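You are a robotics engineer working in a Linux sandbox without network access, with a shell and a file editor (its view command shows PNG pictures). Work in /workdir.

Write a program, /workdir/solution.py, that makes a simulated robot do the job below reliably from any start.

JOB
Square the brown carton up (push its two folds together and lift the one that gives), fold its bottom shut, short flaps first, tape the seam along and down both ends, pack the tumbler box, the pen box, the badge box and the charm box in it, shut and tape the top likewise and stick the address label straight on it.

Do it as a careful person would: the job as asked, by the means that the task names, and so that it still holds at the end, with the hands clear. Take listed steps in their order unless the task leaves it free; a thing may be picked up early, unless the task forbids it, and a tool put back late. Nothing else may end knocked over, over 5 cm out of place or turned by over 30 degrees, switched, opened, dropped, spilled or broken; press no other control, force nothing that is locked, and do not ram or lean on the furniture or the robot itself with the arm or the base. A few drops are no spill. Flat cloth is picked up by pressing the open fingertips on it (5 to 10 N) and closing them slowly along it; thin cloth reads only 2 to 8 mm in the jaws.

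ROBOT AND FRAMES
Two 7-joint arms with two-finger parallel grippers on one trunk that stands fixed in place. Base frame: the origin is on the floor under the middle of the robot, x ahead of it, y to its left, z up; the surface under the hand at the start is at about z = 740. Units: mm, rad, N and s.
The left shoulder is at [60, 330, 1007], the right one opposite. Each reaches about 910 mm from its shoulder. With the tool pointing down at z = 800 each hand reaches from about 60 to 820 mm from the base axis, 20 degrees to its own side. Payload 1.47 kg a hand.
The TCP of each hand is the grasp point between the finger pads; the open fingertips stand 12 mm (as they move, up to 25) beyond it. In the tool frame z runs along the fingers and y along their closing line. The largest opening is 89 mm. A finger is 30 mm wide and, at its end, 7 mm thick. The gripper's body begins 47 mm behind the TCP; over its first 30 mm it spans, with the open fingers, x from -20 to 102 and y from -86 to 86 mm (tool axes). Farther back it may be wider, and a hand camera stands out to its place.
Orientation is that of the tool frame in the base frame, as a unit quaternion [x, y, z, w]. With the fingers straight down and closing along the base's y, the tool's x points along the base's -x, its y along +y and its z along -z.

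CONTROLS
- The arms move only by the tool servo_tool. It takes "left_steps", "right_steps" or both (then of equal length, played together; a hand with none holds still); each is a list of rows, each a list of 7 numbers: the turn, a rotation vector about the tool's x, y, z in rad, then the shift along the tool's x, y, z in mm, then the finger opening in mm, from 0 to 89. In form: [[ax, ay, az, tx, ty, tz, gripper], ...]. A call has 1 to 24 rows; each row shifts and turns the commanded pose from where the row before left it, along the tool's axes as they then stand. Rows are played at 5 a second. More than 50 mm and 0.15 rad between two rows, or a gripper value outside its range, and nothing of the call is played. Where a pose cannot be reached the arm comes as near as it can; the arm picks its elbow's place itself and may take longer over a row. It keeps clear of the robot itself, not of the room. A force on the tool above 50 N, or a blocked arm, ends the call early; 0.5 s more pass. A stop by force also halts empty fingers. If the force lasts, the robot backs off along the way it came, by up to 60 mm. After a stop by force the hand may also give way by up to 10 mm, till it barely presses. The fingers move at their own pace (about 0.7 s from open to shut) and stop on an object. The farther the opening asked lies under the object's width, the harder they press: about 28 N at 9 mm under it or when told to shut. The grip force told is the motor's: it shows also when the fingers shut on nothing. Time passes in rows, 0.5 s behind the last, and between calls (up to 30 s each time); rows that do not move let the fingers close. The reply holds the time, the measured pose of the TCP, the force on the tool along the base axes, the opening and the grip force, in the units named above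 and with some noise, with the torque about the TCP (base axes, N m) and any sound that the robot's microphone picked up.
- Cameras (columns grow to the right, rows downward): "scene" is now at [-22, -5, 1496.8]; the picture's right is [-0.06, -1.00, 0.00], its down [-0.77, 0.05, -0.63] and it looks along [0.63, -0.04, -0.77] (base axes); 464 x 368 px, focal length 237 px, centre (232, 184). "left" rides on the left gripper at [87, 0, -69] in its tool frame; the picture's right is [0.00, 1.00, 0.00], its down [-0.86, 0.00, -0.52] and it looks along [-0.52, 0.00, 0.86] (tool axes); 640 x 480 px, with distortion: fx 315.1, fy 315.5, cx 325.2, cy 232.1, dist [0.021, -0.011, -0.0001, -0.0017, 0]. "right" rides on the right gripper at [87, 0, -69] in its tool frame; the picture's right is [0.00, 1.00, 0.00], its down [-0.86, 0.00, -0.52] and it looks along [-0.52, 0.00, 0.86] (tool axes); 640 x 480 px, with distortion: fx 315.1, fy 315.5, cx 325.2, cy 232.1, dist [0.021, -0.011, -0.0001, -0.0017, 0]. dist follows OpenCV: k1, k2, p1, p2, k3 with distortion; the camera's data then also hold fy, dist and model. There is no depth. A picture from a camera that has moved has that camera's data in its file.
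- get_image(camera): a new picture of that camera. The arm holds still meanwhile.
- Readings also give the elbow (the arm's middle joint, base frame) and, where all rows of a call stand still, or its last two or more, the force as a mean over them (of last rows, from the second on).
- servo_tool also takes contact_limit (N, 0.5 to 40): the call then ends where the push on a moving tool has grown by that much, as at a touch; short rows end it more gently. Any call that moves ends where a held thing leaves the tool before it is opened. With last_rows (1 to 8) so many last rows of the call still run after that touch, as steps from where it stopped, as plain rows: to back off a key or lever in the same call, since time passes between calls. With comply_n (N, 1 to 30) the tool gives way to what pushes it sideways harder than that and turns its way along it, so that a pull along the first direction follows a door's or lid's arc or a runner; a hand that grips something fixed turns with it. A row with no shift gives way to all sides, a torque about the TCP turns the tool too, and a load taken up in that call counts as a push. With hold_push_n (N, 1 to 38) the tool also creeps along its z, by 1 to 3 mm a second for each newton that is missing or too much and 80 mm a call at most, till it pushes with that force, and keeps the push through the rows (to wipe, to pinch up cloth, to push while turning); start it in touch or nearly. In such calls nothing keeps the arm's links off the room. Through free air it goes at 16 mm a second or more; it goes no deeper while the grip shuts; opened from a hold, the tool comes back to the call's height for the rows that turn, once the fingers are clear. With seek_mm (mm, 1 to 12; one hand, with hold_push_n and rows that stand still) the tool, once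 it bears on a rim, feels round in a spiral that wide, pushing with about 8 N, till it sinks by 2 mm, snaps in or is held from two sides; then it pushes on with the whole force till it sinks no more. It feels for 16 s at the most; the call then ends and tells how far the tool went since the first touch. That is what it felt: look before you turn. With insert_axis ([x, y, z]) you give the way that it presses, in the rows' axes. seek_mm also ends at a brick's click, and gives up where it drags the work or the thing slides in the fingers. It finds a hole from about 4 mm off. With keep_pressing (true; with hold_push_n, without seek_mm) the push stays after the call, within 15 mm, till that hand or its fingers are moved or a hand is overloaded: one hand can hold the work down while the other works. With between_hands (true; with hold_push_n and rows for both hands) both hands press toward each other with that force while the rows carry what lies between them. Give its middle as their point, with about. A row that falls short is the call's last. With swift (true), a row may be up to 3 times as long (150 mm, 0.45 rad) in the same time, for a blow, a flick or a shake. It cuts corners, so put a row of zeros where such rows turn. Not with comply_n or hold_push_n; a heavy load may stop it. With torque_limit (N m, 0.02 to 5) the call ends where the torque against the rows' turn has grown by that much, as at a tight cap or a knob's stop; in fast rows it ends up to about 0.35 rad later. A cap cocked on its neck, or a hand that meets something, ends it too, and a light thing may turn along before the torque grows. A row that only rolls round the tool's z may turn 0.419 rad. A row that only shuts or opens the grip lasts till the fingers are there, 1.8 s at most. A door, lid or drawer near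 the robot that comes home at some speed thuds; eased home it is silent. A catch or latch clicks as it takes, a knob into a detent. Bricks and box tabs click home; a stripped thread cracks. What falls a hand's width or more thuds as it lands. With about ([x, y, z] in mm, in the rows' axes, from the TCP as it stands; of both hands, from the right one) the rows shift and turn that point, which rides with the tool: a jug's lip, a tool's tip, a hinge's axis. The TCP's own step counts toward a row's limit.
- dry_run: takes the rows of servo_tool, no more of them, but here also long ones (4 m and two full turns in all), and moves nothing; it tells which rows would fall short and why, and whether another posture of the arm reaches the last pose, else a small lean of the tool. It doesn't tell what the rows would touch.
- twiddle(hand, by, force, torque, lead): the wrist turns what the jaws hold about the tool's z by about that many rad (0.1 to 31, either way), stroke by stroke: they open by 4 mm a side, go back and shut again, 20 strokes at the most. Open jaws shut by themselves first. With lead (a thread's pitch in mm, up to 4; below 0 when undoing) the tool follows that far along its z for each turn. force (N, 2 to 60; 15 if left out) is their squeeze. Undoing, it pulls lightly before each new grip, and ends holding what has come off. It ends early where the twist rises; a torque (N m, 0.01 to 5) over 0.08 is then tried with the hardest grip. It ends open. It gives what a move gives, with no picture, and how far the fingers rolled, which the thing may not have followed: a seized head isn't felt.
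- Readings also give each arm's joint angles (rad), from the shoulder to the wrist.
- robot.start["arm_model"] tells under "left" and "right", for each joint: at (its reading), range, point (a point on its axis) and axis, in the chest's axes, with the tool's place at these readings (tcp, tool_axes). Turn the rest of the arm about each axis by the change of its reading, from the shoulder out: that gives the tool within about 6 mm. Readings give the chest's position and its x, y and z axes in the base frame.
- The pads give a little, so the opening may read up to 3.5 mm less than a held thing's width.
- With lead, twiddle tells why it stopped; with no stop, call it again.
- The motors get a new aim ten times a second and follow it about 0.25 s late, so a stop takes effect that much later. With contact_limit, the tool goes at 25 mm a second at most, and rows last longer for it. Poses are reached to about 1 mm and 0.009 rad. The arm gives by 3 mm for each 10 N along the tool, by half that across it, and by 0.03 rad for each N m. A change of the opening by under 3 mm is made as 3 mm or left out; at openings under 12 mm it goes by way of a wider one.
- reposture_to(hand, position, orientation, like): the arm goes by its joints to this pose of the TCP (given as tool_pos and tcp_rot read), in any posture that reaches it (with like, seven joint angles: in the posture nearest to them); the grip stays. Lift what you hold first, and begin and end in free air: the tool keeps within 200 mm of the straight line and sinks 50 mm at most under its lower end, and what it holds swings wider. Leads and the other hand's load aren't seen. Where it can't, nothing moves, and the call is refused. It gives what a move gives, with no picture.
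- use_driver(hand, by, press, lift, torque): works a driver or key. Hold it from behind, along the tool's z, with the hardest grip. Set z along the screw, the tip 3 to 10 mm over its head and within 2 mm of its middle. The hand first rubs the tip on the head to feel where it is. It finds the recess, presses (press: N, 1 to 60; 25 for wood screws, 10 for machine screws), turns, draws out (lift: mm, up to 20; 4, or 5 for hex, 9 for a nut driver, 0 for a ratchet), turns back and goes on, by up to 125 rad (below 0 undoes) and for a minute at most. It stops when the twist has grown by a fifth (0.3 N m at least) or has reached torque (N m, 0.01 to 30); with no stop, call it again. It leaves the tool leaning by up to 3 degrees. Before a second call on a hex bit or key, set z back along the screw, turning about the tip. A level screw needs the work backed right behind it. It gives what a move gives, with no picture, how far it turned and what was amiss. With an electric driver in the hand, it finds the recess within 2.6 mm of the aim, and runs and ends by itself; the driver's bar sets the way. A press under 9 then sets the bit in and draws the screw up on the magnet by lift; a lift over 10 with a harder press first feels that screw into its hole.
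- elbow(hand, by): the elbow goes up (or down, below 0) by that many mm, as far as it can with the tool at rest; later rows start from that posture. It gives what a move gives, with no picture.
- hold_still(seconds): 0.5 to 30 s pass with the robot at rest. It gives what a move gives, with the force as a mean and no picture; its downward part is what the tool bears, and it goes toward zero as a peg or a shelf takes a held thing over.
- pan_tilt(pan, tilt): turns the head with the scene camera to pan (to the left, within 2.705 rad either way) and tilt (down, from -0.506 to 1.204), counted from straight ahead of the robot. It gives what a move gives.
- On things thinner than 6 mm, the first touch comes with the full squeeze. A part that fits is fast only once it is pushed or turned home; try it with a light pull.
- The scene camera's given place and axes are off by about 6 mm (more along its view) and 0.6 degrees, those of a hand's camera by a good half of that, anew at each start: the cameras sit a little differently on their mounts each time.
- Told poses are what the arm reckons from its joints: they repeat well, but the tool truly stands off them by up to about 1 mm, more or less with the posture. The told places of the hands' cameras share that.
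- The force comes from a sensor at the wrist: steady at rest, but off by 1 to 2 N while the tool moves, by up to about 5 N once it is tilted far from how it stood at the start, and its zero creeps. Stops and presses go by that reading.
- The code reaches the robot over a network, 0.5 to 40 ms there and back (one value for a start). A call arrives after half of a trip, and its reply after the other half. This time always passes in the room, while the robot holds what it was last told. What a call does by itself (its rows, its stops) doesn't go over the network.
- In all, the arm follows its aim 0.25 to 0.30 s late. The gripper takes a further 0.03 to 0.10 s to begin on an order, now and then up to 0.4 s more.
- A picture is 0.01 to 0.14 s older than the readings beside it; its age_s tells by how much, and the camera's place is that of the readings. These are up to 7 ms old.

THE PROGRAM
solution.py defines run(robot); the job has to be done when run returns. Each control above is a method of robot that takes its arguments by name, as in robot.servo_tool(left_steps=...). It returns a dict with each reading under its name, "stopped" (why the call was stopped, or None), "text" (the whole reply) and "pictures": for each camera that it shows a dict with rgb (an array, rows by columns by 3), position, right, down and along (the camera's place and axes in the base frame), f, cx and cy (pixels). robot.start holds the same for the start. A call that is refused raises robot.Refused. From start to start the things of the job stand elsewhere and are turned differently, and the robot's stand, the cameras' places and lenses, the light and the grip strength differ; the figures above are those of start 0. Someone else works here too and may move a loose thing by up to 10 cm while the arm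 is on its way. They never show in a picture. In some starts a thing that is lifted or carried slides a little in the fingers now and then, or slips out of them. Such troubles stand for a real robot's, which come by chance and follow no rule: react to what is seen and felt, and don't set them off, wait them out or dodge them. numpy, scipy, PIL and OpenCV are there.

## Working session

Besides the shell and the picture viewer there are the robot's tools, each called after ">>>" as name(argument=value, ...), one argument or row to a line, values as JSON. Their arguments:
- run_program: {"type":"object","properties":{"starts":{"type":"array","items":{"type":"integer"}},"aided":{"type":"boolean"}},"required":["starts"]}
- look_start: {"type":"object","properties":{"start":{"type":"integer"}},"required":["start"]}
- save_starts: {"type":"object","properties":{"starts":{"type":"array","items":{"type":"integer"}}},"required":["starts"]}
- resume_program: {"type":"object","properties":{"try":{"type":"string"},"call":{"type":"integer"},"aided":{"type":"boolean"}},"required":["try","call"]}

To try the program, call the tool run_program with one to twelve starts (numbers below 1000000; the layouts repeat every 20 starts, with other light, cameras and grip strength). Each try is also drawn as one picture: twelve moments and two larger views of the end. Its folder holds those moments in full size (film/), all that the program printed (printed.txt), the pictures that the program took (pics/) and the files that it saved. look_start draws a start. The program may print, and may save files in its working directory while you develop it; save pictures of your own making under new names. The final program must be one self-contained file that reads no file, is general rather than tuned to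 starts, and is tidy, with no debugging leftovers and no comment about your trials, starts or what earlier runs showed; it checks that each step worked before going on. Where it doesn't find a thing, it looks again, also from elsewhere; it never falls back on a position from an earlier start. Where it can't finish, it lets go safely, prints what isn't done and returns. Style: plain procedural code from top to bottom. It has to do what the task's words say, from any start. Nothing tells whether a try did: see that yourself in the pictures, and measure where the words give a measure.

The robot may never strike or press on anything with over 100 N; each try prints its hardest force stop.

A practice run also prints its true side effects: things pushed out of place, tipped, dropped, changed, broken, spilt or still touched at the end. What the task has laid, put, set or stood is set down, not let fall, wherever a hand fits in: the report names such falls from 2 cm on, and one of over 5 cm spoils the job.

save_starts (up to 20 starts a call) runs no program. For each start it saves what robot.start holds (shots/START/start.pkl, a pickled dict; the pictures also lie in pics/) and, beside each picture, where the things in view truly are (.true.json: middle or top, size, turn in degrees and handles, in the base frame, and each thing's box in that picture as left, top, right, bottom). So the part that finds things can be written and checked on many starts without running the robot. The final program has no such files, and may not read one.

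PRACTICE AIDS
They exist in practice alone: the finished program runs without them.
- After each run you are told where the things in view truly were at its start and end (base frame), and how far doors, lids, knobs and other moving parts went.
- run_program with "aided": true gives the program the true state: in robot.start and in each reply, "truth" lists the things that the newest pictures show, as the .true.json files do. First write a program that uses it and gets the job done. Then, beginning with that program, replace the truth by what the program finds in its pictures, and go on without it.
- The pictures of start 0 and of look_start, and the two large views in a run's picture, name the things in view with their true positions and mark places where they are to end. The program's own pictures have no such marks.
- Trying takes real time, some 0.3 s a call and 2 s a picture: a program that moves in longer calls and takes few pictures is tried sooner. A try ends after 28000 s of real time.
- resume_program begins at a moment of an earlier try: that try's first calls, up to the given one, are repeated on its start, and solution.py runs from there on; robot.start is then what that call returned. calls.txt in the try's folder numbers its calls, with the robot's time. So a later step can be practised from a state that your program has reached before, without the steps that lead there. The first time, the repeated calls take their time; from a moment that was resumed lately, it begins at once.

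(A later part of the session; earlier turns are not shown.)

```bash
cd /workdir/src && cat p1_motion.py
```

```text
"""Makes up the order carton, packs it, tapes it and labels it.

Units are mm, N, s and degrees (joints in rad). A pose is (place of the TCP, tool axes, finger opening).
A step that cannot be finished raises RuntimeError with the reason.
"""
import itertools
import re

import cv2
import numpy as np
from scipy.spatial.transform import Rotation

X, Y, Z = np.eye(3)
HANDS = ('left', 'right')
SIDE = {'left': 1, 'right': -1}
TABLE = 740
EASY_POSTURE = np.array([0.6, -0.3, -0.4, 2.0, -0.2, 1.3, 0.0])
PARTS = {'gun': [((-88, -16), (135, 24, 48)), ((35, 10), (100, 100, 60)), ((110, -35), (100, 50, 60))],
         'label block': [((0, 0), (58, 96, 90)), ((0, 0), (117, 78, 92)), ((0, 0), (76, 116, 12))]}

state = {}      # the robot, its last readings and what each hand was last told
things = {}     # name -> upright block on the table: place 'at', heading 'turn' and 'size'


# ---------------------------------------------------------------- geometry

def sin(angle):
    return np.sin(np.radians(angle))


def cos(angle):
    return np.cos(np.radians(angle))


def unit(vector):
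    return np.asarray(vector, float) / np.linalg.norm(vector)


def heading(angle):
    return np.array([cos(angle), sin(angle), 0.0])


def bearing(vector):
    return np.degrees(np.arctan2(vector[1], vector[0]))


def wrap(angle, period=360):
    return (angle + period / 2) % period - period / 2


def spin(axis, angle):
    return Rotation.from_rotvec(unit(axis) * np.radians(angle)).as_matrix()


def frame(along, camera_side):
    """Tool axes with the fingers along one direction and the camera toward another."""
    z = unit(along)
    x = unit(camera_side - z * (camera_side @ z))
    return np.column_stack([x, np.cross(z, x), z])


def point(place, height):
    return np.array([place[0], place[1], height], float)


def block(place, turn, size):
    return {'at': point(place, TABLE), 'turn': turn, 'size': np.array(size, float)}


def finger_length(opening):
    """How far the fingertips stand beyond the TCP."""
    return np.interp(opening, [0, 30, 45, 60, 75, 89], [25, 24.3, 23, 21, 17.5, 12])


def tips_at(place, axes, opening):
    return place - finger_length(opening) * axes[:, 2], axes, opening


def tips_on(place, normal, axes, opening):
    """The pose in which the fingertips, their middle over a place, just touch a face with that normal."""
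    stand_off = 15 * abs(normal @ axes[:, 0]) + (7 + opening / 2) * abs(normal @ axes[:, 1])
    return tips_at(place + stand_off * normal, axes, opening)


def shifted(pose, by):
    return (pose[0] + by, *pose[1:])


def opened(pose, opening):
    return pose[0], pose[1], opening


def between(start, goal, count):
    turn = Rotation.from_matrix(start[1].T @ goal[1]).as_rotvec()
    return [(start[0] + (goal[0] - start[0]) * k / count,
             start[1] @ Rotation.from_rotvec(turn * k / count).as_matrix(), goal[2]) for k in range(1, count + 1)]


def apart(one, other):
    """Distance and angle between two poses."""
    return np.linalg.norm(one[0] - other[0]), np.degrees(Rotation.from_matrix(one[1].T @ other[1]).magnitude())


def rows_needed(start, goal, step, twist):
    distance, angle = apart(start, goal)
    return int(max(distance / step, angle / twist)) + 1


def filled_in(path):
    poses = [path[0]]
    for start, goal in zip(path, path[1:]):
        poses += between(start, goal, rows_needed(start, goal, 40, 8))
    return poses


# ---------------------------------------------------------------- room to move

def hand_points(opening, load=()):
    """Points on the skin of the hand and of what it carries, in tool axes."""
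    tip, half = finger_length(opening), opening / 2
    parts = [((-15, 15), (half, half + 8), (tip - 22, tip)), ((-15, 15), (half, half + 16), (tip - 42, tip - 22)),
             ((-15, 15), (0, half + 42), (-47, -33)), ((-30, 30), (0, 52), (-150, -47)),
             ((30, 105), (0, 16), (-95, -62)), ((-58, -30), (0, 25), (-115, -80)), ((-40, 40), (0, 40), (-285, -150))]
    points = []
    for part in parts:
        ticks = [np.linspace(low, high, int((high - low) / 28) + 2) for low, high in part]
        points.append(np.stack(np.meshgrid(*ticks), -1).reshape(-1, 3))
    points = np.vstack(points)
    return np.vstack([points, points * [1, -1, 1], np.reshape(load, (-1, 3))])


def gaps(points, blocks):
    """The distance of each point from the nearest block, below 0 inside."""
    nearest = np.full(points.shape[:-1], 999.0)
    for thing in blocks:
        along, offset = heading(thing['turn']), points - thing['at']
        outside = np.stack([abs(offset @ along) - thing['size'][0] / 2,
                            abs(offset @ np.cross(Z, along)) - thing['size'][1] / 2, offset[..., 2] - thing['size'][2]])
        nearest = np.minimum(nearest, np.linalg.norm(np.maximum(outside, 0), axis=0) + np.minimum(outside.max(0), 0))
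    return nearest


def parts_of(name, thing):
    return [block(thing['at'] + spin(Z, thing['turn']) @ point(middle, 0), thing['turn'], size)
            for middle, size in PARTS.get(name, [((0, 0), thing['size'])])]


def others(*names):
    return state['fixtures'] + [part for name, thing in things.items() if name not in names for part in parts_of(name, thing)]


def swept(poses, load=()):
    return np.vstack([place + hand_points(opening, load) @ axes.T for place, axes, opening in poses])


def points_of(thing):
    """Points all through a block."""
    ticks = [np.linspace(-side / 2, side / 2, int(side / 25) + 2) for side in thing['size']]
    local = np.stack(np.meshgrid(*ticks), -1).reshape(-1, 3) + thing['size'][2] / 2 * Z
    return thing['at'] + local @ spin(Z, thing['turn']).T


def clearance(poses, blocks, load=()):
    return gaps(swept(poses, load), blocks).min()


# ---------------------------------------------------------------- the arms' joints

def arm_chain(hand, postures):
    """Tool place, tool axes, joint places and joint axes for each row of joint angles."""
    model = state['model'][hand]
    axes, origin = np.tile(np.eye(3), (len(postures), 1, 1)), np.tile(state['chest'], (len(postures), 1))
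    places, directions = [], []
    for axis, place, angle in zip(model['axis'], model['point'], (postures - model['at']).T[:, :, None, None]):
        places.append(axes @ place + origin)
        directions.append(axes @ axis)
        skew = np.cross(np.eye(3), unit(axis))
        axes = axes @ (np.eye(3) + np.sin(angle) * skew + (1 - np.cos(angle)) * (skew @ skew))
        origin = places[-1] - axes @ place
    return axes @ model['tcp'] + origin, axes @ model['tool_axes'].T, np.stack(places, 1), np.stack(directions, 1)


def solve_arm(hand, pose, postures, rounds):
    """Draws each posture to the pose by the least change; gives the postures, their misses and joint places."""
    limits = state['model'][hand]['range']
    for _ in range(rounds):
        place, axes, joints, directions = arm_chain(hand, postures)
        error = np.c_[(pose[0] - place) / 300, np.cross(axes, pose[1], axisa=1, axisb=0).sum(1) / 2]
        jacobian = np.concatenate([np.cross(directions, place[:, None] - joints) / 300, directions], 2)
        normal = jacobian.transpose(0, 2, 1) @ jacobian + 1e-3 * np.eye(6)
        change = (jacobian @ np.linalg.solve(normal, error[..., None]))[..., 0]
        change *= np.minimum(1, 0.4 / (1e-9 + abs(change).max(1)))[:, None]
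        postures = np.clip(postures + change, *limits.T)
    place, axes, joints, _ = arm_chain(hand, postures)
    return postures, np.linalg.norm(pose[0] - place, axis=1) + 100 * np.linalg.norm(axes - pose[1], axis=(1, 2)), joints


def ease(hand, postures, path):
    """How well the arm follows a path from each posture: about its least margin to a joint limit, in rad."""
    low, high = state['model'][hand]['range'].T
    score = np.full(len(postures), 0.5)
    for pose in filled_in(path):
        after, miss, joints = solve_arm(hand, pose, postures, 3)
        forearm = np.linspace(joints[:, 3], joints[:, 5], 5)
        score = np.min([score, np.minimum(after - low, high - after).min(1) - np.maximum(0, miss - 2) / 10,
                        0.9 - abs(after - postures).max(1), (joints[:, 3, 2] - 880) / 300, (joints[:, 5, 2] - TABLE - 60) / 100,
                        (gaps(forearm, others()).min(0) - 50) / 100], axis=0)
        postures = after
    return score


def postures_for(hand, path, count=120):
    """Postures at the start of a path, each with its ease."""
    seeds = np.random.default_rng(0).uniform(-1, 1, (count, 7)) * [1.2, 0.8, 1.2, 0.6, 2.8, 1.5, 2.8]
    postures, miss, _ = solve_arm(hand, path[0], EASY_POSTURE + seeds, 30)
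    postures = postures[miss < 2]
    return postures, ease(hand, postures, path) if len(postures) else np.zeros(0)


def reachable(hand, path, margin=0.15):
    if any(stretch(hand, pose) > 730 for pose in path):
        return False
    return max(postures_for(hand, path, 60)[1], default=0) > margin


def shoulder(hand):
    return state['chest'] + state['model'][hand]['point'][0]


def stretch(hand, pose):
    """The distance of the wrist from the shoulder."""
    return np.linalg.norm(pose[0] - 247 * pose[1][:, 2] - shoulder(hand))


# ---------------------------------------------------------------- readings and moves

def note(reply):
    state['readings'].update(reply)
    return reply


def reading(hand, name):
    return np.array(state['readings'][hand + '_' + name], float)


def measured(hand):
    return reading(hand, 'tool_pos'), Rotation.from_quat(reading(hand, 'tcp_rot')).as_matrix(), state['aim'][hand][2]


def aim(hand):
    return state['aim'][hand]


def force(hand):
    return reading(hand, 'contact_force')


def wait(seconds):
    note(state['robot'].hold_still(seconds=seconds))


def begin(robot):
    state.update(robot=robot, readings=dict(robot.start), chest=np.array(robot.start['chest position'], float),
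                 aim={hand: (None, None, 89) for hand in HANDS}, load={hand: () for hand in HANDS}, fixtures=[], touches=[],
                 camera_error={hand: np.zeros(3) for hand in HANDS}, tints={camera: [] for camera in (*HANDS, 'scene')})
    things.clear()
    state['model'] = {hand: {key: np.array(value, float) for key, value in robot.start['arm_model'][hand].items()}
                      for hand in HANDS}
    state['aim'] = {hand: measured(hand) for hand in HANDS}


def rows_of(poses):
    return [np.r_[Rotation.from_matrix(a[1].T @ b[1]).as_rotvec(), a[1].T @ (b[0] - a[0]), b[2]].tolist()
            for a, b in zip(poses, poses[1:])]


def move(paths, step=40, twist=7.5, resumes=4, **limits):
    """Takes one hand or both through their lists of poses. Gives why it was stopped, or None.

    The robot also stops where open fingertips lose touch with a thing; then the move goes on.
    """
    poses = {hand: [aim(hand)] for hand in paths}
    for goals in zip(*paths.values()):
        count = max(rows_needed(poses[hand][-1], goal, step, twist) for hand, goal in zip(paths, goals))
        for hand, goal in zip(paths, goals):
            poses[hand] += between(poses[hand][-1], goal, count)
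    for first in range(0, min(map(len, poses.values())) - 1, 24):
        rows = {}
        for hand in paths:
            part = poses[hand][first:first + 25]
            rows[hand + '_steps'] = rows_of(part)
            state['aim'][hand] = part[-1]
        reply = note(state['robot'].servo_tool(**rows, **limits))
        if reply['stopped']:
            state['aim'] = {hand: measured(hand) for hand in HANDS}
            lost = re.search(r'row (\d+) \((\w+) hand\): the held thing left', reply['stopped'])
            if lost and resumes and not len(state['load'][lost[2]]):
                return move({hand: poses[hand][first + int(lost[1]):] for hand in paths}, step, twist, resumes - 1, **limits)
            return reply['stopped']
        for hand in paths:
            distance, angle = apart(aim(hand), measured(hand))
            if max(distance, 2 * angle) > 10 + 3 * np.linalg.norm(force(hand)):
                state['aim'][hand] = measured(hand)
                return 'the %s arm fell short' % hand
    return None


def go(hand, *path, **options):
    return move({hand: path}, **options)


def insist(stopped):
    if stopped:
        raise RuntimeError('a move was stopped: ' + stopped)


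def both(pose_of, *stages, **options):
    """Moves both hands through the same stages; pose_of(hand, *stage) is a hand's pose at a stage."""
    return move({hand: [pose_of(hand, *stage) for stage in stages] for hand in HANDS}, **options)


def bear_down(hand, pose, newtons):
    """Presses down at a pose with that force; gives how far above the pose the hand stays."""
    depth = 0
    for _ in range(7):
        go(hand, shifted(pose, -depth * Z), step=8)
        missing = newtons - force(hand)[2]
        if abs(missing) < 2:
            break
        depth += np.clip(0.6 * missing, -7, 7)
    return measured(hand)[0][2] - pose[0][2]


def back_off(hand, *path):
    """A move away from a touch, slow at first."""
    stopped = go(hand, path[0], step=15)
    return go(hand, *path) if stopped or path[1:] else None


def set_jaws(hand, opening):
    if go(hand, opened(aim(hand), opening)):
        go(hand, opened(aim(hand), opening))


def raised(hand, pose, height):
    """The pose lifted to a height, and drawn toward the shoulder as far as the arm's length demands."""
    pose = shifted(pose, max(0, height - pose[0][2]) * Z)
    for _ in range(40):
        if stretch(hand, pose) > 670:
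            pose = shifted(pose, 10 * unit(point(shoulder(hand) - pose[0] + 247 * pose[1][:, 2], 0)))
    return pose


def way_over(hand, start, goal):
    """The lowest way from one pose to another that keeps the hand and its load off everything."""
    load = state['load'][hand]
    room = min(25, clearance([start, goal], others(), load) - 2)
    way = [start, goal]
    for height in range(880, 1240, 50):
        if clearance(filled_in(way), others(), load) >= room:
            break
        way = [start, raised(hand, start, height), opened(raised(hand, goal, height), goal[2]), goal]
    return way


def swing_room(hand, *postures):
    """The hand's least clearance while the joints turn evenly from one posture to the next."""
    postures = [reading(hand, 'joint angles'), *postures]
    places, axes, _, _ = arm_chain(hand, np.vstack([np.linspace(a, b, 16) for a, b in zip(postures, postures[1:])]))
    return clearance([(place, axis, 89) for place, axis in zip(places, axes)], others(), state['load'][hand])


def swing(hand, posture, halvings=2):
    """Turns the joints evenly to a posture, in halves where the robot refuses the whole swing."""
    place, axes, _, _ = arm_chain(hand, posture[None])
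    try:
        note(state['robot'].reposture_to(hand=hand, position=place[0].tolist(), like=posture.tolist(),
                                         orientation=Rotation.from_matrix(axes[0]).as_quat().tolist()))
    except state['robot'].Refused:
        halfway = (reading(hand, 'joint angles') + posture) / 2
        return halvings > 0 and swing(hand, halfway, halvings - 1) and swing(hand, posture, halvings - 1)
    state['aim'][hand] = measured(hand)
    return True


def swing_like(hand, pose, posture):
    """Turns the arm by its joints to a pose or above it, in about the given posture, if there is room for that."""
    goals = [solve_arm(hand, shifted(pose, height * Z), posture[None], 30)[0][0] for height in (0, 100, 200)]
    upright = (reading(hand, 'joint angles') + goals[0]) / 2
    upright[[1, 3]] = 0, 2.4        # the upper arm straight up and the forearm level
    ways = [[goal] for goal in goals] + [[upright, goal] for goal in goals]
    return any(swing_room(hand, *way) > 25 and all(swing(hand, stage) for stage in way) for way in ways)


def swing_to(hand, path, tried):
    """Turns the arm by its joints to the start of a path, into a posture not yet tried that can follow the rest."""
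    room = min(35, swing_room(hand, reading(hand, 'joint angles')) - 3)
    postures, scores = postures_for(hand, path)
    costs = (0.03 * abs(postures - reading(hand, 'joint angles')).sum(1) + 0.05 * abs(postures - EASY_POSTURE)[:, :4].sum(1)
             - scores)
    refused = []
    for posture in [postures[index] for index in np.argsort(costs) if scores[index] > 0.05]:
        if any(abs(posture - other).max() < 0.5 for other in tried + refused) or swing_room(hand, posture) < room:
            continue
        if swing(hand, posture):
            tried.append(posture)
            return True
        refused.append(posture)
        if len(refused) > 3:
            break
    return False


def change_posture(hand, path, tried):
    """High above the table, swings the arm into a posture from which it can follow the path, and goes to its start."""
    reach_of_load = np.linalg.norm(np.reshape(state['load'][hand], (-1, 3)), axis=1).max(initial=0)
    height = TABLE + 100 + max(170, things['carton']['size'][2] if 'carton' in things else 0, reach_of_load)
    if aim(hand)[0][2] < height - 30:
        go(hand, raised(hand, aim(hand), height))
    home = (np.array([380, 400 * SIDE[hand], height]), *path[0][1:])
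    places = [home, path[0]] if reach_of_load else [path[0], home]
    for toward in (0, 90, -90):
        for entry in [raised(hand, pose, height + more) for more in (0, 150) for pose in places]:
            way = way_over(hand, entry, path[0])
            if swing_to(hand, way + path[1:], tried):
                return go(hand, *way)
        swing_to(hand, [(home[0] + 130 * Z, frame(X - Z, heading(toward)), 89)], [])
    return go(hand, *way_over(hand, aim(hand), path[0]))


def can_follow(hand, path):
    """Whether the arm as it stands gets along a path, both by its model and by the robot's dry run."""
    poses = [aim(hand), *path]
    return (ease(hand, reading(hand, 'joint angles')[None], poses)[0] > 0.03
            and 'fall short' not in state['robot'].dry_run(**{hand + '_steps': rows_of(poses)[:24]})['text'])


def travel(hand, *path):
    """Brings the hand through free air to the first pose of a path, in a posture that can follow the rest.

    Gives why it was stopped, or None.
    """
    path, stopped, tried = list(path), 'short', []
    way = way_over(hand, aim(hand), path[0])
    if ease(hand, reading(hand, 'joint angles')[None], way + path[1:])[0] > 0.12:
        stopped = go(hand, *way[1:])
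    for _ in range(4):
        arrived = not stopped and (len(path) == 1 or can_follow(hand, path[1:]))
        blocked = stopped and 'short' not in stopped
        if arrived or blocked:
            break
        stopped = change_posture(hand, path, tried)
    return stopped


def set_elbow(hand, height):
    note(state['robot'].elbow(hand=hand, by=float(np.clip(height - reading(hand, 'elbow')[2], -300, 300))))


def park(hand):
    """Takes the hand to its own side, out of the other's way and out of the head camera's view."""
    place = np.array([330, 520 * SIDE[hand] - 60, 1020.0])
    travel(hand, (place, frame(-Z + 0.4 * X, heading(-60 * SIDE[hand])), aim(hand)[2]))


def take_posture(hand, pose, posture):
    """Brings the hand high above a pose, with the arm in about the given posture."""
    go(hand, raised(hand, aim(hand), 1020))
    if not swing_like(hand, raised(hand, pose, 1020), posture):
        park(hand)
        swing_like(hand, raised(hand, pose, 1020), posture)
```

```bash
cd /workdir/src && cat p6_tape.py
```

```text
# ---------------------------------------------------------------- taping

GUN_TILT = 43       # of the fingers from the normal of the gun's side; the handle then rests against the palm
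GRIPPING_POSTURE = np.array([-0.6, -0.3, 0.1, 2.4, 0.9, 0.7, 1.7])
TAPING_POSTURE = np.array([1.6, -1.6, -1.45, 1.5, -0.5, 1.2, -0.25])       # the elbow out to the right
BRIDGING_POSTURE = np.array([0.7, 0.2, 0.15, 1.9, 0.15, 0.5, -0.3])        # the left elbow high, clear of the right wrist
ROLLER = 11         # its radius
PUSH = 10           # on the roller


def gun_pose(roller, ahead, up):
    """The hand on the gun's handle, from the roller's place, the way that the gun points, and the side of its roll."""
    side = np.cross(ahead, up)
    return roller - 187 * ahead + 33.5 * up + side, frame(ahead * sin(GUN_TILT) - side * cos(GUN_TILT), -ahead), 0


def resting_gun_pose(gun):
    ahead, up = heading(gun['turn']), heading(gun['turn'] + 90)
    return gun_pose(gun['at'] + 141.5 * ahead - 50.5 * up + 31.5 * Z, ahead, up)


def carrying_pose():
    """The gun still on its side, high up to the right of the carton."""
    return gun_pose(np.array([640, -600, 1020]), X, Y)


def taping_pose(along, height, angle):
    """The roller at a place over the seam, with the gun at an angle to the seam."""
    seam = heading(things['carton']['turn'])
    return gun_pose(in_carton(along, 0, height), -seam * cos(angle) - Z * sin(angle), Z * cos(angle) - seam * sin(angle))


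def hovering_pose(top, angle):
    """The gun well above the right end of the carton, turned about the grip."""
    return taping_pose(-170 - 190 * cos(angle + 10), top + 260 - 190 * sin(angle + 10), angle)


def taping_stages(top):
    """The roller's way up the right end, along the seam and down the left end: place, height, gun angle, face's slope.

    The gun points into each face, since a push across it would pry the jaws open.
    """
    end = LENGTH / 2 + ROLLER
    return ([(-end, top - depth, 143, 180) for depth in (48, 34, 20, 8)]
            + [(along, top + ROLLER, np.interp(along, [-120, 0, 120], [108, 88, 50]), 90) for along in np.linspace(-114, 114, 11)]
            + [(end, top - depth, 12, 0) for depth in (6, 20, 34, 48)])


def approach_path(top):
    along, height, angle, _ = taping_stages(top)[0]
    return [hovering_pose(top, angle), taping_pose(along - 30, top + 30, angle), taping_pose(along - 30, height, angle)]


def leaving_path(top, along, height, angle):
    """Off the face that the roller is on, and up."""
    away = np.sign(along) * (height < top)
    return [taping_pose(along + 16 * away, height + 15 * (not away), angle), taping_pose(along + 16 * away, top + 45, max(angle, 20))]


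def stroke_path(top):
    stages = [stage[:3] for stage in taping_stages(top)]
    return approach_path(top) + [taping_pose(*stage) for stage in stages] + leaving_path(top, *stages[-1])


def has_gun():
    """A twist can wedge the handle, so that the jaws stand wider than it is."""
    return 18 < reading('right', 'width') < 45 and reading('right', 'finger_force') > 8


def take_gun():
    """Grips the gun by its handle, coming down behind the roll, and lifts it."""
    for _ in range(4):
        find('gun')
        rest = opened(resting_gun_pose(things['gun']), 56)
        ready = shifted(over(rest, 20), 125 * Z)
        swing_like('right', carrying_pose(), GRIPPING_POSTURE)
        insist(travel('right', ready, rest, raised('right', rest, 1000), carrying_pose()))
        found = spot(picture('right'), 'gun')
        if not found or np.linalg.norm(found['at'] - things['gun']['at']) > 20:
            continue
        if not (go('right', shifted(ready, -85 * Z), step=25) or go('right', over(rest, 20), rest, contact_limit=8)):
            set_jaws('right', 0)
            state.setdefault('gun home', things['gun'])
            if holds('right', 23) and not go('right', shifted(aim('right'), 50 * Z), step=8) and holds('right', 23):
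                body = np.vstack([points_of(part) for part in parts_of('gun', things.pop('gun'))])
                state['load']['right'] = (body - rest[0]) @ rest[1]
                return
        set_jaws('right', 56)
        back_off('right', over(aim('right'), 20), ready)
    raise RuntimeError('the tape gun could not be picked up')


def lay_gun_down():
    """Lays the gun where it was taken from, if it is still in the hand."""
    rest = resting_gun_pose(state['gun home'])
    if has_gun():
        swing_like('right', carrying_pose(), GRIPPING_POSTURE)
        above = [raised('right', rest, 1000), shifted(rest, 60 * Z)]
        stopped = travel('right', *above, rest) or go('right', above[1], step=30)
        insist(has_gun() and stopped)
    if has_gun():
        lower('right', rest)
    release('right', 56)
    things['gun'] = state['gun home']
    back_off('right', over(aim('right'), 20), raised('right', over(aim('right'), 20), 950))


def keep_gun_at_home():
    """Looks whether the gun lies where it belongs, and brings it there if it slipped from the hand."""
    for _ in range(3):
        find('gun')
        gun, home = things['gun'], state['gun home']
        if np.linalg.norm(gun['at'] - home['at']) < 25 and abs(wrap(gun['turn'] - home['turn'])) < 15:
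            return state.pop('gun home')
        take_gun()
        lay_gun_down()
    raise RuntimeError('the tape gun could not be put back')


def holding_pose(top):
    return tips_on(in_carton(75, 66, top), Z, pitched(heading(things['carton']['turn'] - 40), 35), 0)


def bridge_flaps(top):
    """The left fingertips press both long flaps shut, one on each side of the seam."""
    seam = heading(things['carton']['turn'])
    path = [tips_on(in_carton(70, 0, top + height), Z, pitched(seam, pitch), 76)
            for height, pitch in ((85, 60), (0, 60), (-5, 48), (-8, 35))]
    make_way('left', *path)
    take_posture('left', path[0], BRIDGING_POSTURE)
    insist(travel('left', *path, holding_pose(top), shifted(holding_pose(top), 120 * Z)))
    set_elbow('left', 1300)
    insist(go('left', *path[1:], step=7, twist=4))
    if bear_down('left', shifted(path[-1], 8 * Z), 23) > 7:
        raise RuntimeError('the flaps do not lie flat')


def hold_beside_seam(top):
    """The left fingertips leave the seam to the gun and hold the carton down by its far flap."""
    pose = holding_pose(top)
    back_off('left', shifted(aim('left'), 35 * Z))
    insist(go('left', opened(shifted(pose, 35 * Z), 76), shifted(pose, 25 * Z)))
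    bear_down('left', pose, 22)


def push_on(normal):
    return (force('right') - state['tare']) @ normal


def roll(stages, extra):
    """Rolls along one face with an even push. Gives the depth, beyond the arm's give, that this took."""
    seam = heading(things['carton']['turn'])
    for along, height, angle, slope in stages:
        normal = seam * cos(slope) + Z * sin(slope)
        give = 0.7 + 1.1 * sin(angle + 10 - slope) ** 2       # mm per N
        state['roller at'] = along, height, angle
        for _ in range(5):
            insist(go('right', shifted(taping_pose(along, height, angle), -(PUSH * give + extra) * normal), step=6, twist=3))
            missing = PUSH - push_on(normal)
            if reading('right', 'width') > 23.5:
                missing = min(missing, 0)
            extra = np.clip(extra + 0.7 * missing * give, -10, 20)
            if missing < 1.5:
                break
    return extra


def round_corner(along, height, angle):
    """Carries the last push on toward an edge, so that the roller goes over it by itself."""
    pressed = aim('right')[0] - taping_pose(*state['roller at'])[0]
    state['roller at'] = along, height, angle
    insist(go('right', shifted(taping_pose(along, height, angle), pressed), step=4, twist=3))


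def poise_gun(top):
    """Brings the gun over the right end, in the posture in which the arm can make the whole stroke."""
    hover = approach_path(top)[0]
    entry = shifted(hover, np.array([0, -120, 0]))
    insist(go('right', raised('right', aim('right'), 1000), carrying_pose(), step=30))
    if not swing_like('right', entry, TAPING_POSTURE):
        insist(change_posture('right', [entry, *stroke_path(top)], []))
    insist(go('right', entry, hover))
    set_elbow('right', 1075)
    wait(0.5)
    state['tare'] = force('right')      # the gun's weight, and the sensor's zero at this tilt


def run_tape(top):
    """The roller comes clear of each edge before it is pushed onto the next face; pushed into an edge it would jam."""
    stages = taping_stages(top)
    insist(go('right', *approach_path(top), step=25))
    roll(stages[:4], -8)
    for height in range(2, 30, 5):
        round_corner(stages[0][0], top + height, 135)
        if height > ROLLER and push_on(-heading(things['carton']['turn'])) < 2:
            break
    insist(go('right', taping_pose(stages[4][0], top + max(height, ROLLER + 4), stages[4][2]), step=6, twist=3))
    extra = roll(stages[4:10], -2)
    hold_beside_seam(top)
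    roll(stages[10:-4], extra)
    round_corner(LENGTH / 2 + 6, top + ROLLER, 32)
    along, height, angle, _ = stages[-4]
    insist(go('right', taping_pose(along + 8, top + 3, 22), taping_pose(along + 8, height, angle), step=4, twist=3))
    roll(stages[-4:], -2)


def lift_gun(top):
    """Draws the gun off the carton, which cuts the tape, and takes it back level, under the left arm."""
    if 'roller at' in state:
        along, height, angle = state.pop('roller at')
        if back_off('right', *leaving_path(top, along, height, angle)):
            go('right', shifted(aim('right'), 40 * Z))
        go('right', taping_pose(min(along, -60), top + 90, max(angle, 20)), hovering_pose(top, 60))


def tape_share(view, places):
    """The share of these places in line with the seam at which the tape stands out from the card beside it."""
    across = heading(things['carton']['turn'] - 90)
    points = np.array([[place + offset * across for offset in (-12, -6, 6, 12, -56, -46, 46, 56)] for place in places])
    saturation, value = (np.median(sample(view, view[key], points).reshape(-1, 2, 4), axis=2) for key in ('saturation', 'value'))
    return np.mean((saturation[:, 0] > saturation[:, 1] + 0.08) | (value[:, 0] > 1.12 * value[:, 1]))


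def is_taped(top):
    """Looks at the seam and at both ends."""
    size = (LENGTH, WIDTH, top - TABLE)
    state['carton forms'] = [(size, [(cuboid(size), 1), (cuboid((LENGTH - 20, 56, 0), foot=size[2]), 0)])]
    if tape_share(find_carton(), [in_carton(along, 0, top) for along in range(-110, 111, 10)]) < 0.85:
        things['carton']['size'][2] += 60
        return False
    for hand, aside in (('right', 85), ('left', -40)):
        tail = [in_carton(SIDE[hand] * LENGTH / 2, 0, top - depth) for depth in range(12, 41, 4)]
        if tape_share(look(hand, tail[-1], 260, 45, aside), tail) < 0.85:
            return False
    return True


def tape_seam(top):
    for _ in range(3):
        persist(bridge_flaps, top)
        things['carton']['size'][2] = top - TABLE
        take_gun()
        try:
            poise_gun(top)
            run_tape(top)
        except RuntimeError as trouble:
            print('A stroke of tape was broken off: %s.' % trouble)
        lift_gun(top)
        lay_gun_down()
        back_off('left', shifted(aim('left'), 100 * Z))
        try:
            keep_gun_at_home()
        except RuntimeError as trouble:
            if has_gun():
                raise
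            print('The tape gun is not back in its place: %s.' % trouble)
        if is_taped(top):
            return
    raise RuntimeError('the tape does not run along the seam and down both ends')
```

```bash
cd /workdir/src && cat p5_carton.py
```

```text
# ---------------------------------------------------------------- squaring the carton up

STAND_TURN, WORK_TURN = 92, 120
INVERTED, UPRIGHT = TABLE + 188.5, TABLE + 105.5       # the shut upper face, standing on the top flaps and on the bottom


def fixed_things():
    return others('carton', *BOXES)


def erecting_pose(carton, hand, angle, squeeze, sink=0):
    """The left fingertips push the fold that stays down; the right ones lift the other fold, then pull its corner over."""
    along = heading(carton['turn'])
    lean = np.clip(angle - 25, 0, 48) if hand == 'left' else np.clip((angle - 20) * 0.6, 0, 38)
    axes = frame(-Z * cos(lean) - along * sin(lean), heading(carton['turn'] - 90))
    inward = -SIDE[hand] * (along * cos(lean) - Z * sin(lean))
    fold = 208 - 170 * (1 - cos(min(angle, 90)))
    if hand == 'left':
        height = 2.4 + 14 * sin(lean)
        bulge = (3.5 - max(0, height - 3.5) * cos(angle)) / sin(angle) if angle > 25 else 0
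        return carton['at'] + (fold - squeeze + bulge) * along + height * Z - 7 * inward - 25 * axes[:, 2], axes, 0
    corner = (fold - 240 - 170 * cos(angle) - 3.5 * sin(angle) + squeeze) * along + (5 + 170 * sin(angle) - sink) * Z
    return carton['at'] + corner - 12 * inward - 15.5 * axes[:, 2], axes, 0


def erecting_path(carton, hand):
    path = [erecting_pose(carton, hand, angle, 0) for angle in (2, 30, 60, 90) + (110, 130) * (hand == 'right')]
    first = erecting_pose(carton, hand, 2, -10)
    return [shifted(first, 50 * Z), first] + path


def squeeze_pose(hand, place, turn, roll, pitch, half):
    """The open fingertips bear on an end wall, half from the place; roll is about the line between the hands."""
    outward = SIDE[hand] * heading(turn)
    up = spin(heading(turn), roll) @ Z
    axes = frame(-outward * cos(pitch) - up * sin(pitch), up)
    return place + half * outward - 22.5 * axes[:, 2] + 12 * np.sign(pitch) * (up - axes[:, 0]), axes, 45


def squeezing_path(hand, stages):
    """A hand's whole way: from beside the carton, through the stages, and off it again."""
    first, last = (shifted(squeeze_pose(hand, *stage, 150), 15 * Z) for stage in (stages[0], stages[-1]))
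    return [first, *[squeeze_pose(hand, *stage, 115) for stage in stages], last]


def air_place():
    return point(state['work place'] + [-35, 10, 0], TABLE + 215)


def standing_stages(place, turn):
    """A quarter turn that stands the lying tube on its top flaps; it is gripped 29.5 mm off its middle."""
    goal = point(state['work place'] + 29.5 * heading(STAND_TURN - 90) - 20 * X, TABLE + 136)
    return ([(point(place, TABLE + height), turn, -40, 25) for height in (118, 190)]
            + [(air_place(), STAND_TURN, roll, 25) for roll in (-40, -10, 20, 50)]
            + [(goal + height * Z, STAND_TURN, 50, 25) for height in (60, 0)])


def swivelling_stages(place, turn):
    """Turns the standing carton to the heading in which both arms can work on it."""
    return [(point(at, TABLE + height), toward, 0, 35) for at, height, toward in (
        (place, 136, turn), (place, 166, turn), (state['work place'], 166, WORK_TURN), (state['work place'], 136, WORK_TURN))]


def flipping_stages(place, turn):
    """A half turn from the top flaps onto the taped bottom."""
    goal = point(state['work place'], TABLE + 73)
    return ([(point(place, TABLE + height), turn, 180, -35) for height in (116, 166)]
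            + [(air_place(), 100, roll, np.interp(roll, [0, 40, 140, 180], [35, 20, -20, -35])) for roll in range(180, -1, -10)]
            + [(goal + height * Z, WORK_TURN, 0, 35) for height in (80, 0)])


def room_at_work_place():
    """Points that the carton and the hands take up low over the table at the work place."""
    place = state['work place']
    flip = flipping_stages(place, WORK_TURN)
    ends = [flip[0], flip[-1], standing_stages(place, WORK_TURN)[-1]]
    hands = swept([squeeze_pose(hand, *stage, half) for hand in HANDS for stage in ends for half in (115, 150)])
    return np.vstack([hands, points_of(block(place, WORK_TURN, (LENGTH + 20, WIDTH + 20, 187))),
                      points_of(block(place - 20 * X, STAND_TURN, (LENGTH + 20, WIDTH + 20, 187))),
                      points_of(block(air_place(), 100, (LENGTH, 160, 30))) + 35 * Z])


def choose_work_place():
    costs = {}
    for x in range(470, 571, 10):
        for y in range(-260, -149, 10):
            state['work place'] = point((x, y), TABLE)
            room = gaps(room_at_work_place(), fixed_things()).min()
            too_far = stretch('right', squeeze_pose('right', point((x, y), INVERTED + 50), WORK_TURN, 0, 42, 150)) - 690
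            costs[x, y] = np.hypot(x - 505, y + 230) + 10 * max(0, 25 - room, too_far, state['table'][0] + 125 - x)
    state['work place'] = point(min(costs, key=costs.get), TABLE)


def tube_of(carton):
    return carton['at'] - 95 * heading(carton['turn'])


def room_for_erecting(carton):
    grips = [squeeze_pose(hand, *standing_stages(tube_of(carton), carton['turn'])[0], half) for hand in HANDS for half in (115, 150)]
    return swept(filled_in(erecting_path(carton, 'left')) + filled_in(erecting_path(carton, 'right')) + grips)


def can_erect(carton, margin):
    stages = standing_stages(tube_of(carton), carton['turn'])
    return (gaps(room_for_erecting(carton), fixed_things()).min() > 3
            and all(on_table(erecting_pose(carton, hand, 2, 0)[0], 20) and reachable(hand, erecting_path(carton, hand), margin)
                    and reachable(hand, squeezing_path(hand, stages), margin) for hand in HANDS))


def dragging_paths(way):
    """For each hand, the poses of fingertips that press on the flat carton all the way, as far apart as can be."""
    choices = {hand: [] for hand in HANDS}
    for hand in HANDS:
        for local in [np.array([a, b, 8]) for a in range(-180, 181, 60) for b in range(-110, 111, 55)]:
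            places = [stage['at'] + spin(Z, stage['turn']) @ local for stage in way]
            side = unit(point(np.mean(places, axis=0) - shoulder(hand), 0))
            path = [tips_on(place, Z, frame(-Z + 0.45 * side, side), 0) for place in places]
            if (all(on_table(place, 25) and 320 < stretch(hand, pose) < 670 for place, pose in zip(places, path))
                    and clearance(path, fixed_things()) > 15):
                choices[hand].append(path)
    pairs = [(min(a[0][1] - b[0][1] for a, b in zip(left, right)), left, right) for left in choices['left'] for right in choices['right']]
    pairs = [pair for pair in pairs if pair[0] > 150]
    best = max(pairs, key=lambda pair: np.linalg.norm(pair[1][0][0] - pair[2][0][0]), default=None)
    return best and dict(zip(HANDS, best[1:]))


def plan_drag(carton):
    """The shortest slide and turn to a place where the carton can be squared up, else a part of that turn."""
    near = state['table'][0]
    turns = sorted({carton['turn'] + np.clip(wrap(turn - carton['turn']), -70, 70) for turn in range(70, 121, 10)})
    goals = [block((x, y), turn, FLAT) for x in np.arange(near + 130, near + 280, 20) for y in range(-360, -139, 20) for turn in turns]
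    goals.sort(key=lambda goal: np.linalg.norm(goal['at'] - carton['at']) + 2 * abs(goal['turn'] - carton['turn']))
    room = min(15, gaps(points_of(carton), fixed_things()).min() - 1)
    for margin, goal in itertools.product((0.15, 0.1), goals):
        way = [block(carton['at'] + share * (goal['at'] - carton['at']), carton['turn'] + share * (goal['turn'] - carton['turn']), FLAT)
               for share in np.linspace(0, 1, 9)]
        if gaps(np.vstack([points_of(stage) for stage in way]), fixed_things()).min() < room:
            continue
        paths = dragging_paths(way)
        if paths and (abs(goal['turn'] - 95) > 30 or all(can_erect(dict(goal, turn=goal['turn'] + more), margin) for more in (8, -8, 0))):
            return way, paths
    raise RuntimeError('the flat carton cannot be brought within reach of both hands')


def line_up_carton():
    """Clears the room for the work, and drags the flat carton round if it lies badly for the two hands."""
    for drags in range(6):
        carton = things['carton']
        if can_erect(carton, 0.08 if drags else 0.15):
            clear_work_room(np.vstack([room_at_work_place(), room_for_erecting(carton), points_of(carton)]))
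            return
        way, paths = plan_drag(carton)
        clear_work_room(np.vstack([room_at_work_place(), room_for_erecting(way[-1]), *map(points_of, way)]))
        for hand in HANDS:
            insist(travel(hand, shifted(paths[hand][0], 30 * Z), *paths[hand]))
        for hand in HANDS:
            bear_down(hand, paths[hand][0], 13)
        move({hand: [shifted(pose, aim(hand)[0] - paths[hand][0][0]) for pose in paths[hand]] for hand in HANDS}, step=10)
        for hand in HANDS:
            back_off(hand, shifted(aim(hand), 100 * Z))
        find_flat_carton()
    raise RuntimeError('the flat carton could not be lined up')


def lying_form(angle):
    """The tube on its long wall, with its short walls raised by that angle."""
    shift = -170 * cos(angle) * X
    bottom = cuboid((LENGTH, 272, 0)) - shift / 2
    return (LENGTH + abs(shift[0]), 272, WIDTH), [(np.vstack([bottom, bottom + shift + WIDTH * sin(angle) * Z]), 1)]


def raise_fold(carton):
    """Pushes the two folds together and lifts the right one; False if it did not come up."""
    def pose_of(hand, *stage):
        return erecting_pose(carton, hand, *stage)
    for hand in HANDS:
        insist(travel(hand, *erecting_path(carton, hand)))
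    stopped = (both(pose_of, (2, -10), contact_limit=10)
               or both(pose_of, (2, 8), (2.5, 16), (3.5, 16), (5, 15), (7, 13), (10, 10), (14, 7), (20, 5), step=4))
    if not stopped and force('right') @ heading(carton['turn']) < -2.5:
        return not both(pose_of, *[(angle, 4 if angle < 70 else 3) for angle in range(30, 91, 10)], step=12)
    for hand in HANDS:
        back_off(hand, shifted(aim(hand), 20 * SIDE[hand] * heading(carton['turn'])), shifted(aim(hand), 120 * Z))
    return False


def square_up():
    for _ in range(4):
        line_up_carton()
        carton = things['carton']
        find_flat_carton()
        if np.linalg.norm(things['carton']['at'] - carton['at']) < 15:
            carton = things['carton']
            if raise_fold(carton):
                break
            find_flat_carton()
    else:
        raise RuntimeError('the carton did not open')
    along = heading(carton['turn'])
    things['carton'] = block(tube_of(carton), carton['turn'], (LENGTH, 272, WIDTH))
    go('right', erecting_pose(carton, 'right', 90, 3, 3))
    back_off('left', shifted(aim('left'), 10 * along + 25 * Z), shifted(aim('left'), 110 * along + 200 * Z))
    go('right', *[erecting_pose(carton, 'right', angle, 1, 3) for angle in (100, 110, 120, 129)], step=10)
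    wait(15)       # the creases take a set while they are bent past square
    go('right', *[erecting_pose(carton, 'right', angle, -2, -2) for angle in range(120, 69, -10)], step=12)
    back_off('right', shifted(aim('right'), 60 * Z - 50 * along))
    state['carton forms'] = [lying_form(angle) for angle in (85, 50, 10)]
    find('carton')
    things['carton']['turn'] = 90 + wrap(things['carton']['turn'] - 90, 180)
    if things['carton']['form']:
        raise RuntimeError('the carton did not stay square')


def persist(step, *arguments):
    """Runs a step on the carton. If it fails with the carton standing, looks at it anew and runs the step again."""
    for attempts_left in (2, 1, 0):
        try:
            return step(*arguments)
        except RuntimeError as trouble:
            if not attempts_left or state.get('carton held'):
                raise
            print('A step is tried again: %s.' % trouble)
        for hand in HANDS:
            back_off(hand, shifted(aim(hand), 100 * Z))
        find_carton()


def turn_carton(stages_from, form):
    """Squeezes the carton between both hands, carries it through the stages and sets it down."""
    def pose_of(hand, stage, half=115, height=0):
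        return shifted(squeeze_pose(hand, *stage, half), height * Z)
    stages = stages_from(things['carton']['at'], things['carton']['turn'])
    for hand in HANDS:
        insist(travel(hand, *squeezing_path(hand, stages)))
    stopped = both(pose_of, (stages[0], 140)) or both(pose_of, (stages[0],), step=4)
    if stopped or min(SIDE[hand] * force(hand) @ heading(stages[0][1]) for hand in HANDS) < 7:
        release_carton()
        raise RuntimeError('the hands found no hold on the carton')
    state['carton held'] = True
    insist(both(pose_of, *[(stage,) for stage in stages[1:-1]], (stages[-1], 115, 18), step=20, twist=5))
    both(pose_of, (stages[-1], 115, -4), step=2, contact_limit=4)
    release_carton()
    state['carton forms'] = [form]
    things['carton'] = block(*stages[-1][:2], form[0])


def release_carton():
    line = unit(point(aim('left')[0] - aim('right')[0], 0))
    for distance, step in ((14, 3), (22, 20)):
        move({hand: [shifted(aim(hand), distance * SIDE[hand] * line)] for hand in HANDS}, step=step)
    state['carton held'] = False


def find_carton():
    view = find('carton')
    things['carton']['turn'] = WORK_TURN + wrap(things['carton']['turn'] - WORK_TURN, 180)
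    return view


def open_form(height, filling):
    """The carton with its upper flaps standing; what shows inside it, up to the height filling, does not count."""
    return (LENGTH, WIDTH, height), [(cuboid((LENGTH - 6, WIDTH - 6, height)), 1), (cuboid((LENGTH - 7, WIDTH - 7, filling)), 0)]


def stand_carton():
    persist(turn_carton, standing_stages, open_form(271, 0))
    things['carton']['at'] = state['work place'] - 20 * X
    persist(turn_carton, swivelling_stages, open_form(271, 0))
    find_carton()
    true_up_camera()


def flip_carton():
    persist(turn_carton, flipping_stages, open_form(188, 60))
    find_carton()


# ---------------------------------------------------------------- folding the flaps

def pitched(outward, pitch):
    """Tool axes for a hand that comes from outward, pointing down by pitch, with its camera up."""
    return frame(-outward * cos(pitch) - Z * sin(pitch), Z * cos(pitch) - outward * sin(pitch))


def fold_short_flaps(top):
    """Both hands bend the short flaps past level and hold them there, so that they stay low."""
    def pose_of(hand, angle, gap=0):
        outward = SIDE[hand] * heading(things['carton']['turn'])
        along, normal = Z * cos(angle) - outward * sin(angle), outward * cos(angle) + Z * sin(angle)
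        place = in_carton(121.7 * SIDE[hand], 0, top - 5.5) + 55 * along + (1.75 + gap) * normal
        return tips_on(place, normal, pitched(outward, np.interp(angle, [0, 90, 135], [42, 50, 62])), 50)
    for hand in HANDS:
        insist(travel(hand, *[pose_of(hand, *stage) for stage in ((0, 25), (0,), (45,), (90,), (110,), (50,), (40, 100))]))
    stopped = both(pose_of, (0, 5)) or both(pose_of, *[(angle,) for angle in range(10, 91, 10)], step=12)
    down = not stopped and all(force(hand)[2] < 14 for hand in HANDS)
    if down:
        both(pose_of, (100,), (110,), step=5, contact_limit=8)
        wait(12)
    both(pose_of, *[(angle, 3) for angle in range(100, 49, -10)], step=12)
    both(pose_of, (40, 100))
    if not down:
        raise RuntimeError('the short flaps would not go down')


def edge_pose(hand, top, angle, lift=0):
    """The fingertips bear on the free edge of a long flap: the left ones on the near flap, the right ones on the far one."""
    along, across = heading(things['carton']['turn']), heading(things['carton']['turn'] - 90)
    place, lean = (100, -0.65) if hand == 'left' else (-40, 0.2)
    depth = np.interp(angle, [0, 3, 8, 20, 30, 45, 60, 90], [2.5, 5, 7, 7, 5, 3.2, 2.5, 2])
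    edge = in_carton(place, -SIDE[hand] * (86.7 - 85 * sin(angle) + 1.75 * cos(angle)), top - 1.8 + 85 * cos(angle) + 1.75 * sin(angle))
    return tips_on(edge + (lift - depth) * Z, Z, frame(-Z + lean * along, across), 0)


def fold_long_flaps(top):
    """While the right hand keeps the short flaps down, the left folds the near flap; then the right folds the far one."""
    angles = (0, 3, 8, 14, 20, 30, 45, 60, 75, 90)
    paths = {hand: [edge_pose(hand, top, 0, 15)] + [edge_pose(hand, top, angle) for angle in angles] for hand in HANDS}
    keep_down = [(in_carton(0, 35, top + height), frame(-Z, heading(things['carton']['turn'] - 90)), 89) for height in (125, 50, 1.5)]
    insist(travel('right', *keep_down, keep_down[0], *paths['right']))
    insist(travel('left', *paths['left']))
    insist(go('right', keep_down[1]) or go('right', keep_down[2], step=8))
    for hand in HANDS:
        insist(go(hand, *paths[hand], step=6))
        if force(hand)[2] > 15:
            raise RuntimeError('a long flap would not go down')
        if hand == 'left':
            back_off('right', opened(keep_down[0], 40), edge_pose('right', top, 0, 25))
        wait(5)
        back_off(hand, *[edge_pose(hand, top, angle, 6) for angle in (80, 65, 50, 40)], edge_pose(hand, top, 40, 70))


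def folded_form(top):
    """The carton with its long flaps sprung half open again."""
    height = top - TABLE
    flaps = [np.vstack([cuboid((240, 0, 0), (0, 87 * side), height), cuboid((240, 0, 0), (0, 20 * side), height + 52)])
             for side in (-1, 1)]
    return (LENGTH, WIDTH, height + 60), [(part, 1) for part in [cuboid((LENGTH, WIDTH, height - 2))] + flaps]


def fold_flaps(top):
    persist(fold_short_flaps, top)
    persist(fold_long_flaps, top)
    state['carton forms'] = [folded_form(top)]
    find_carton()
```

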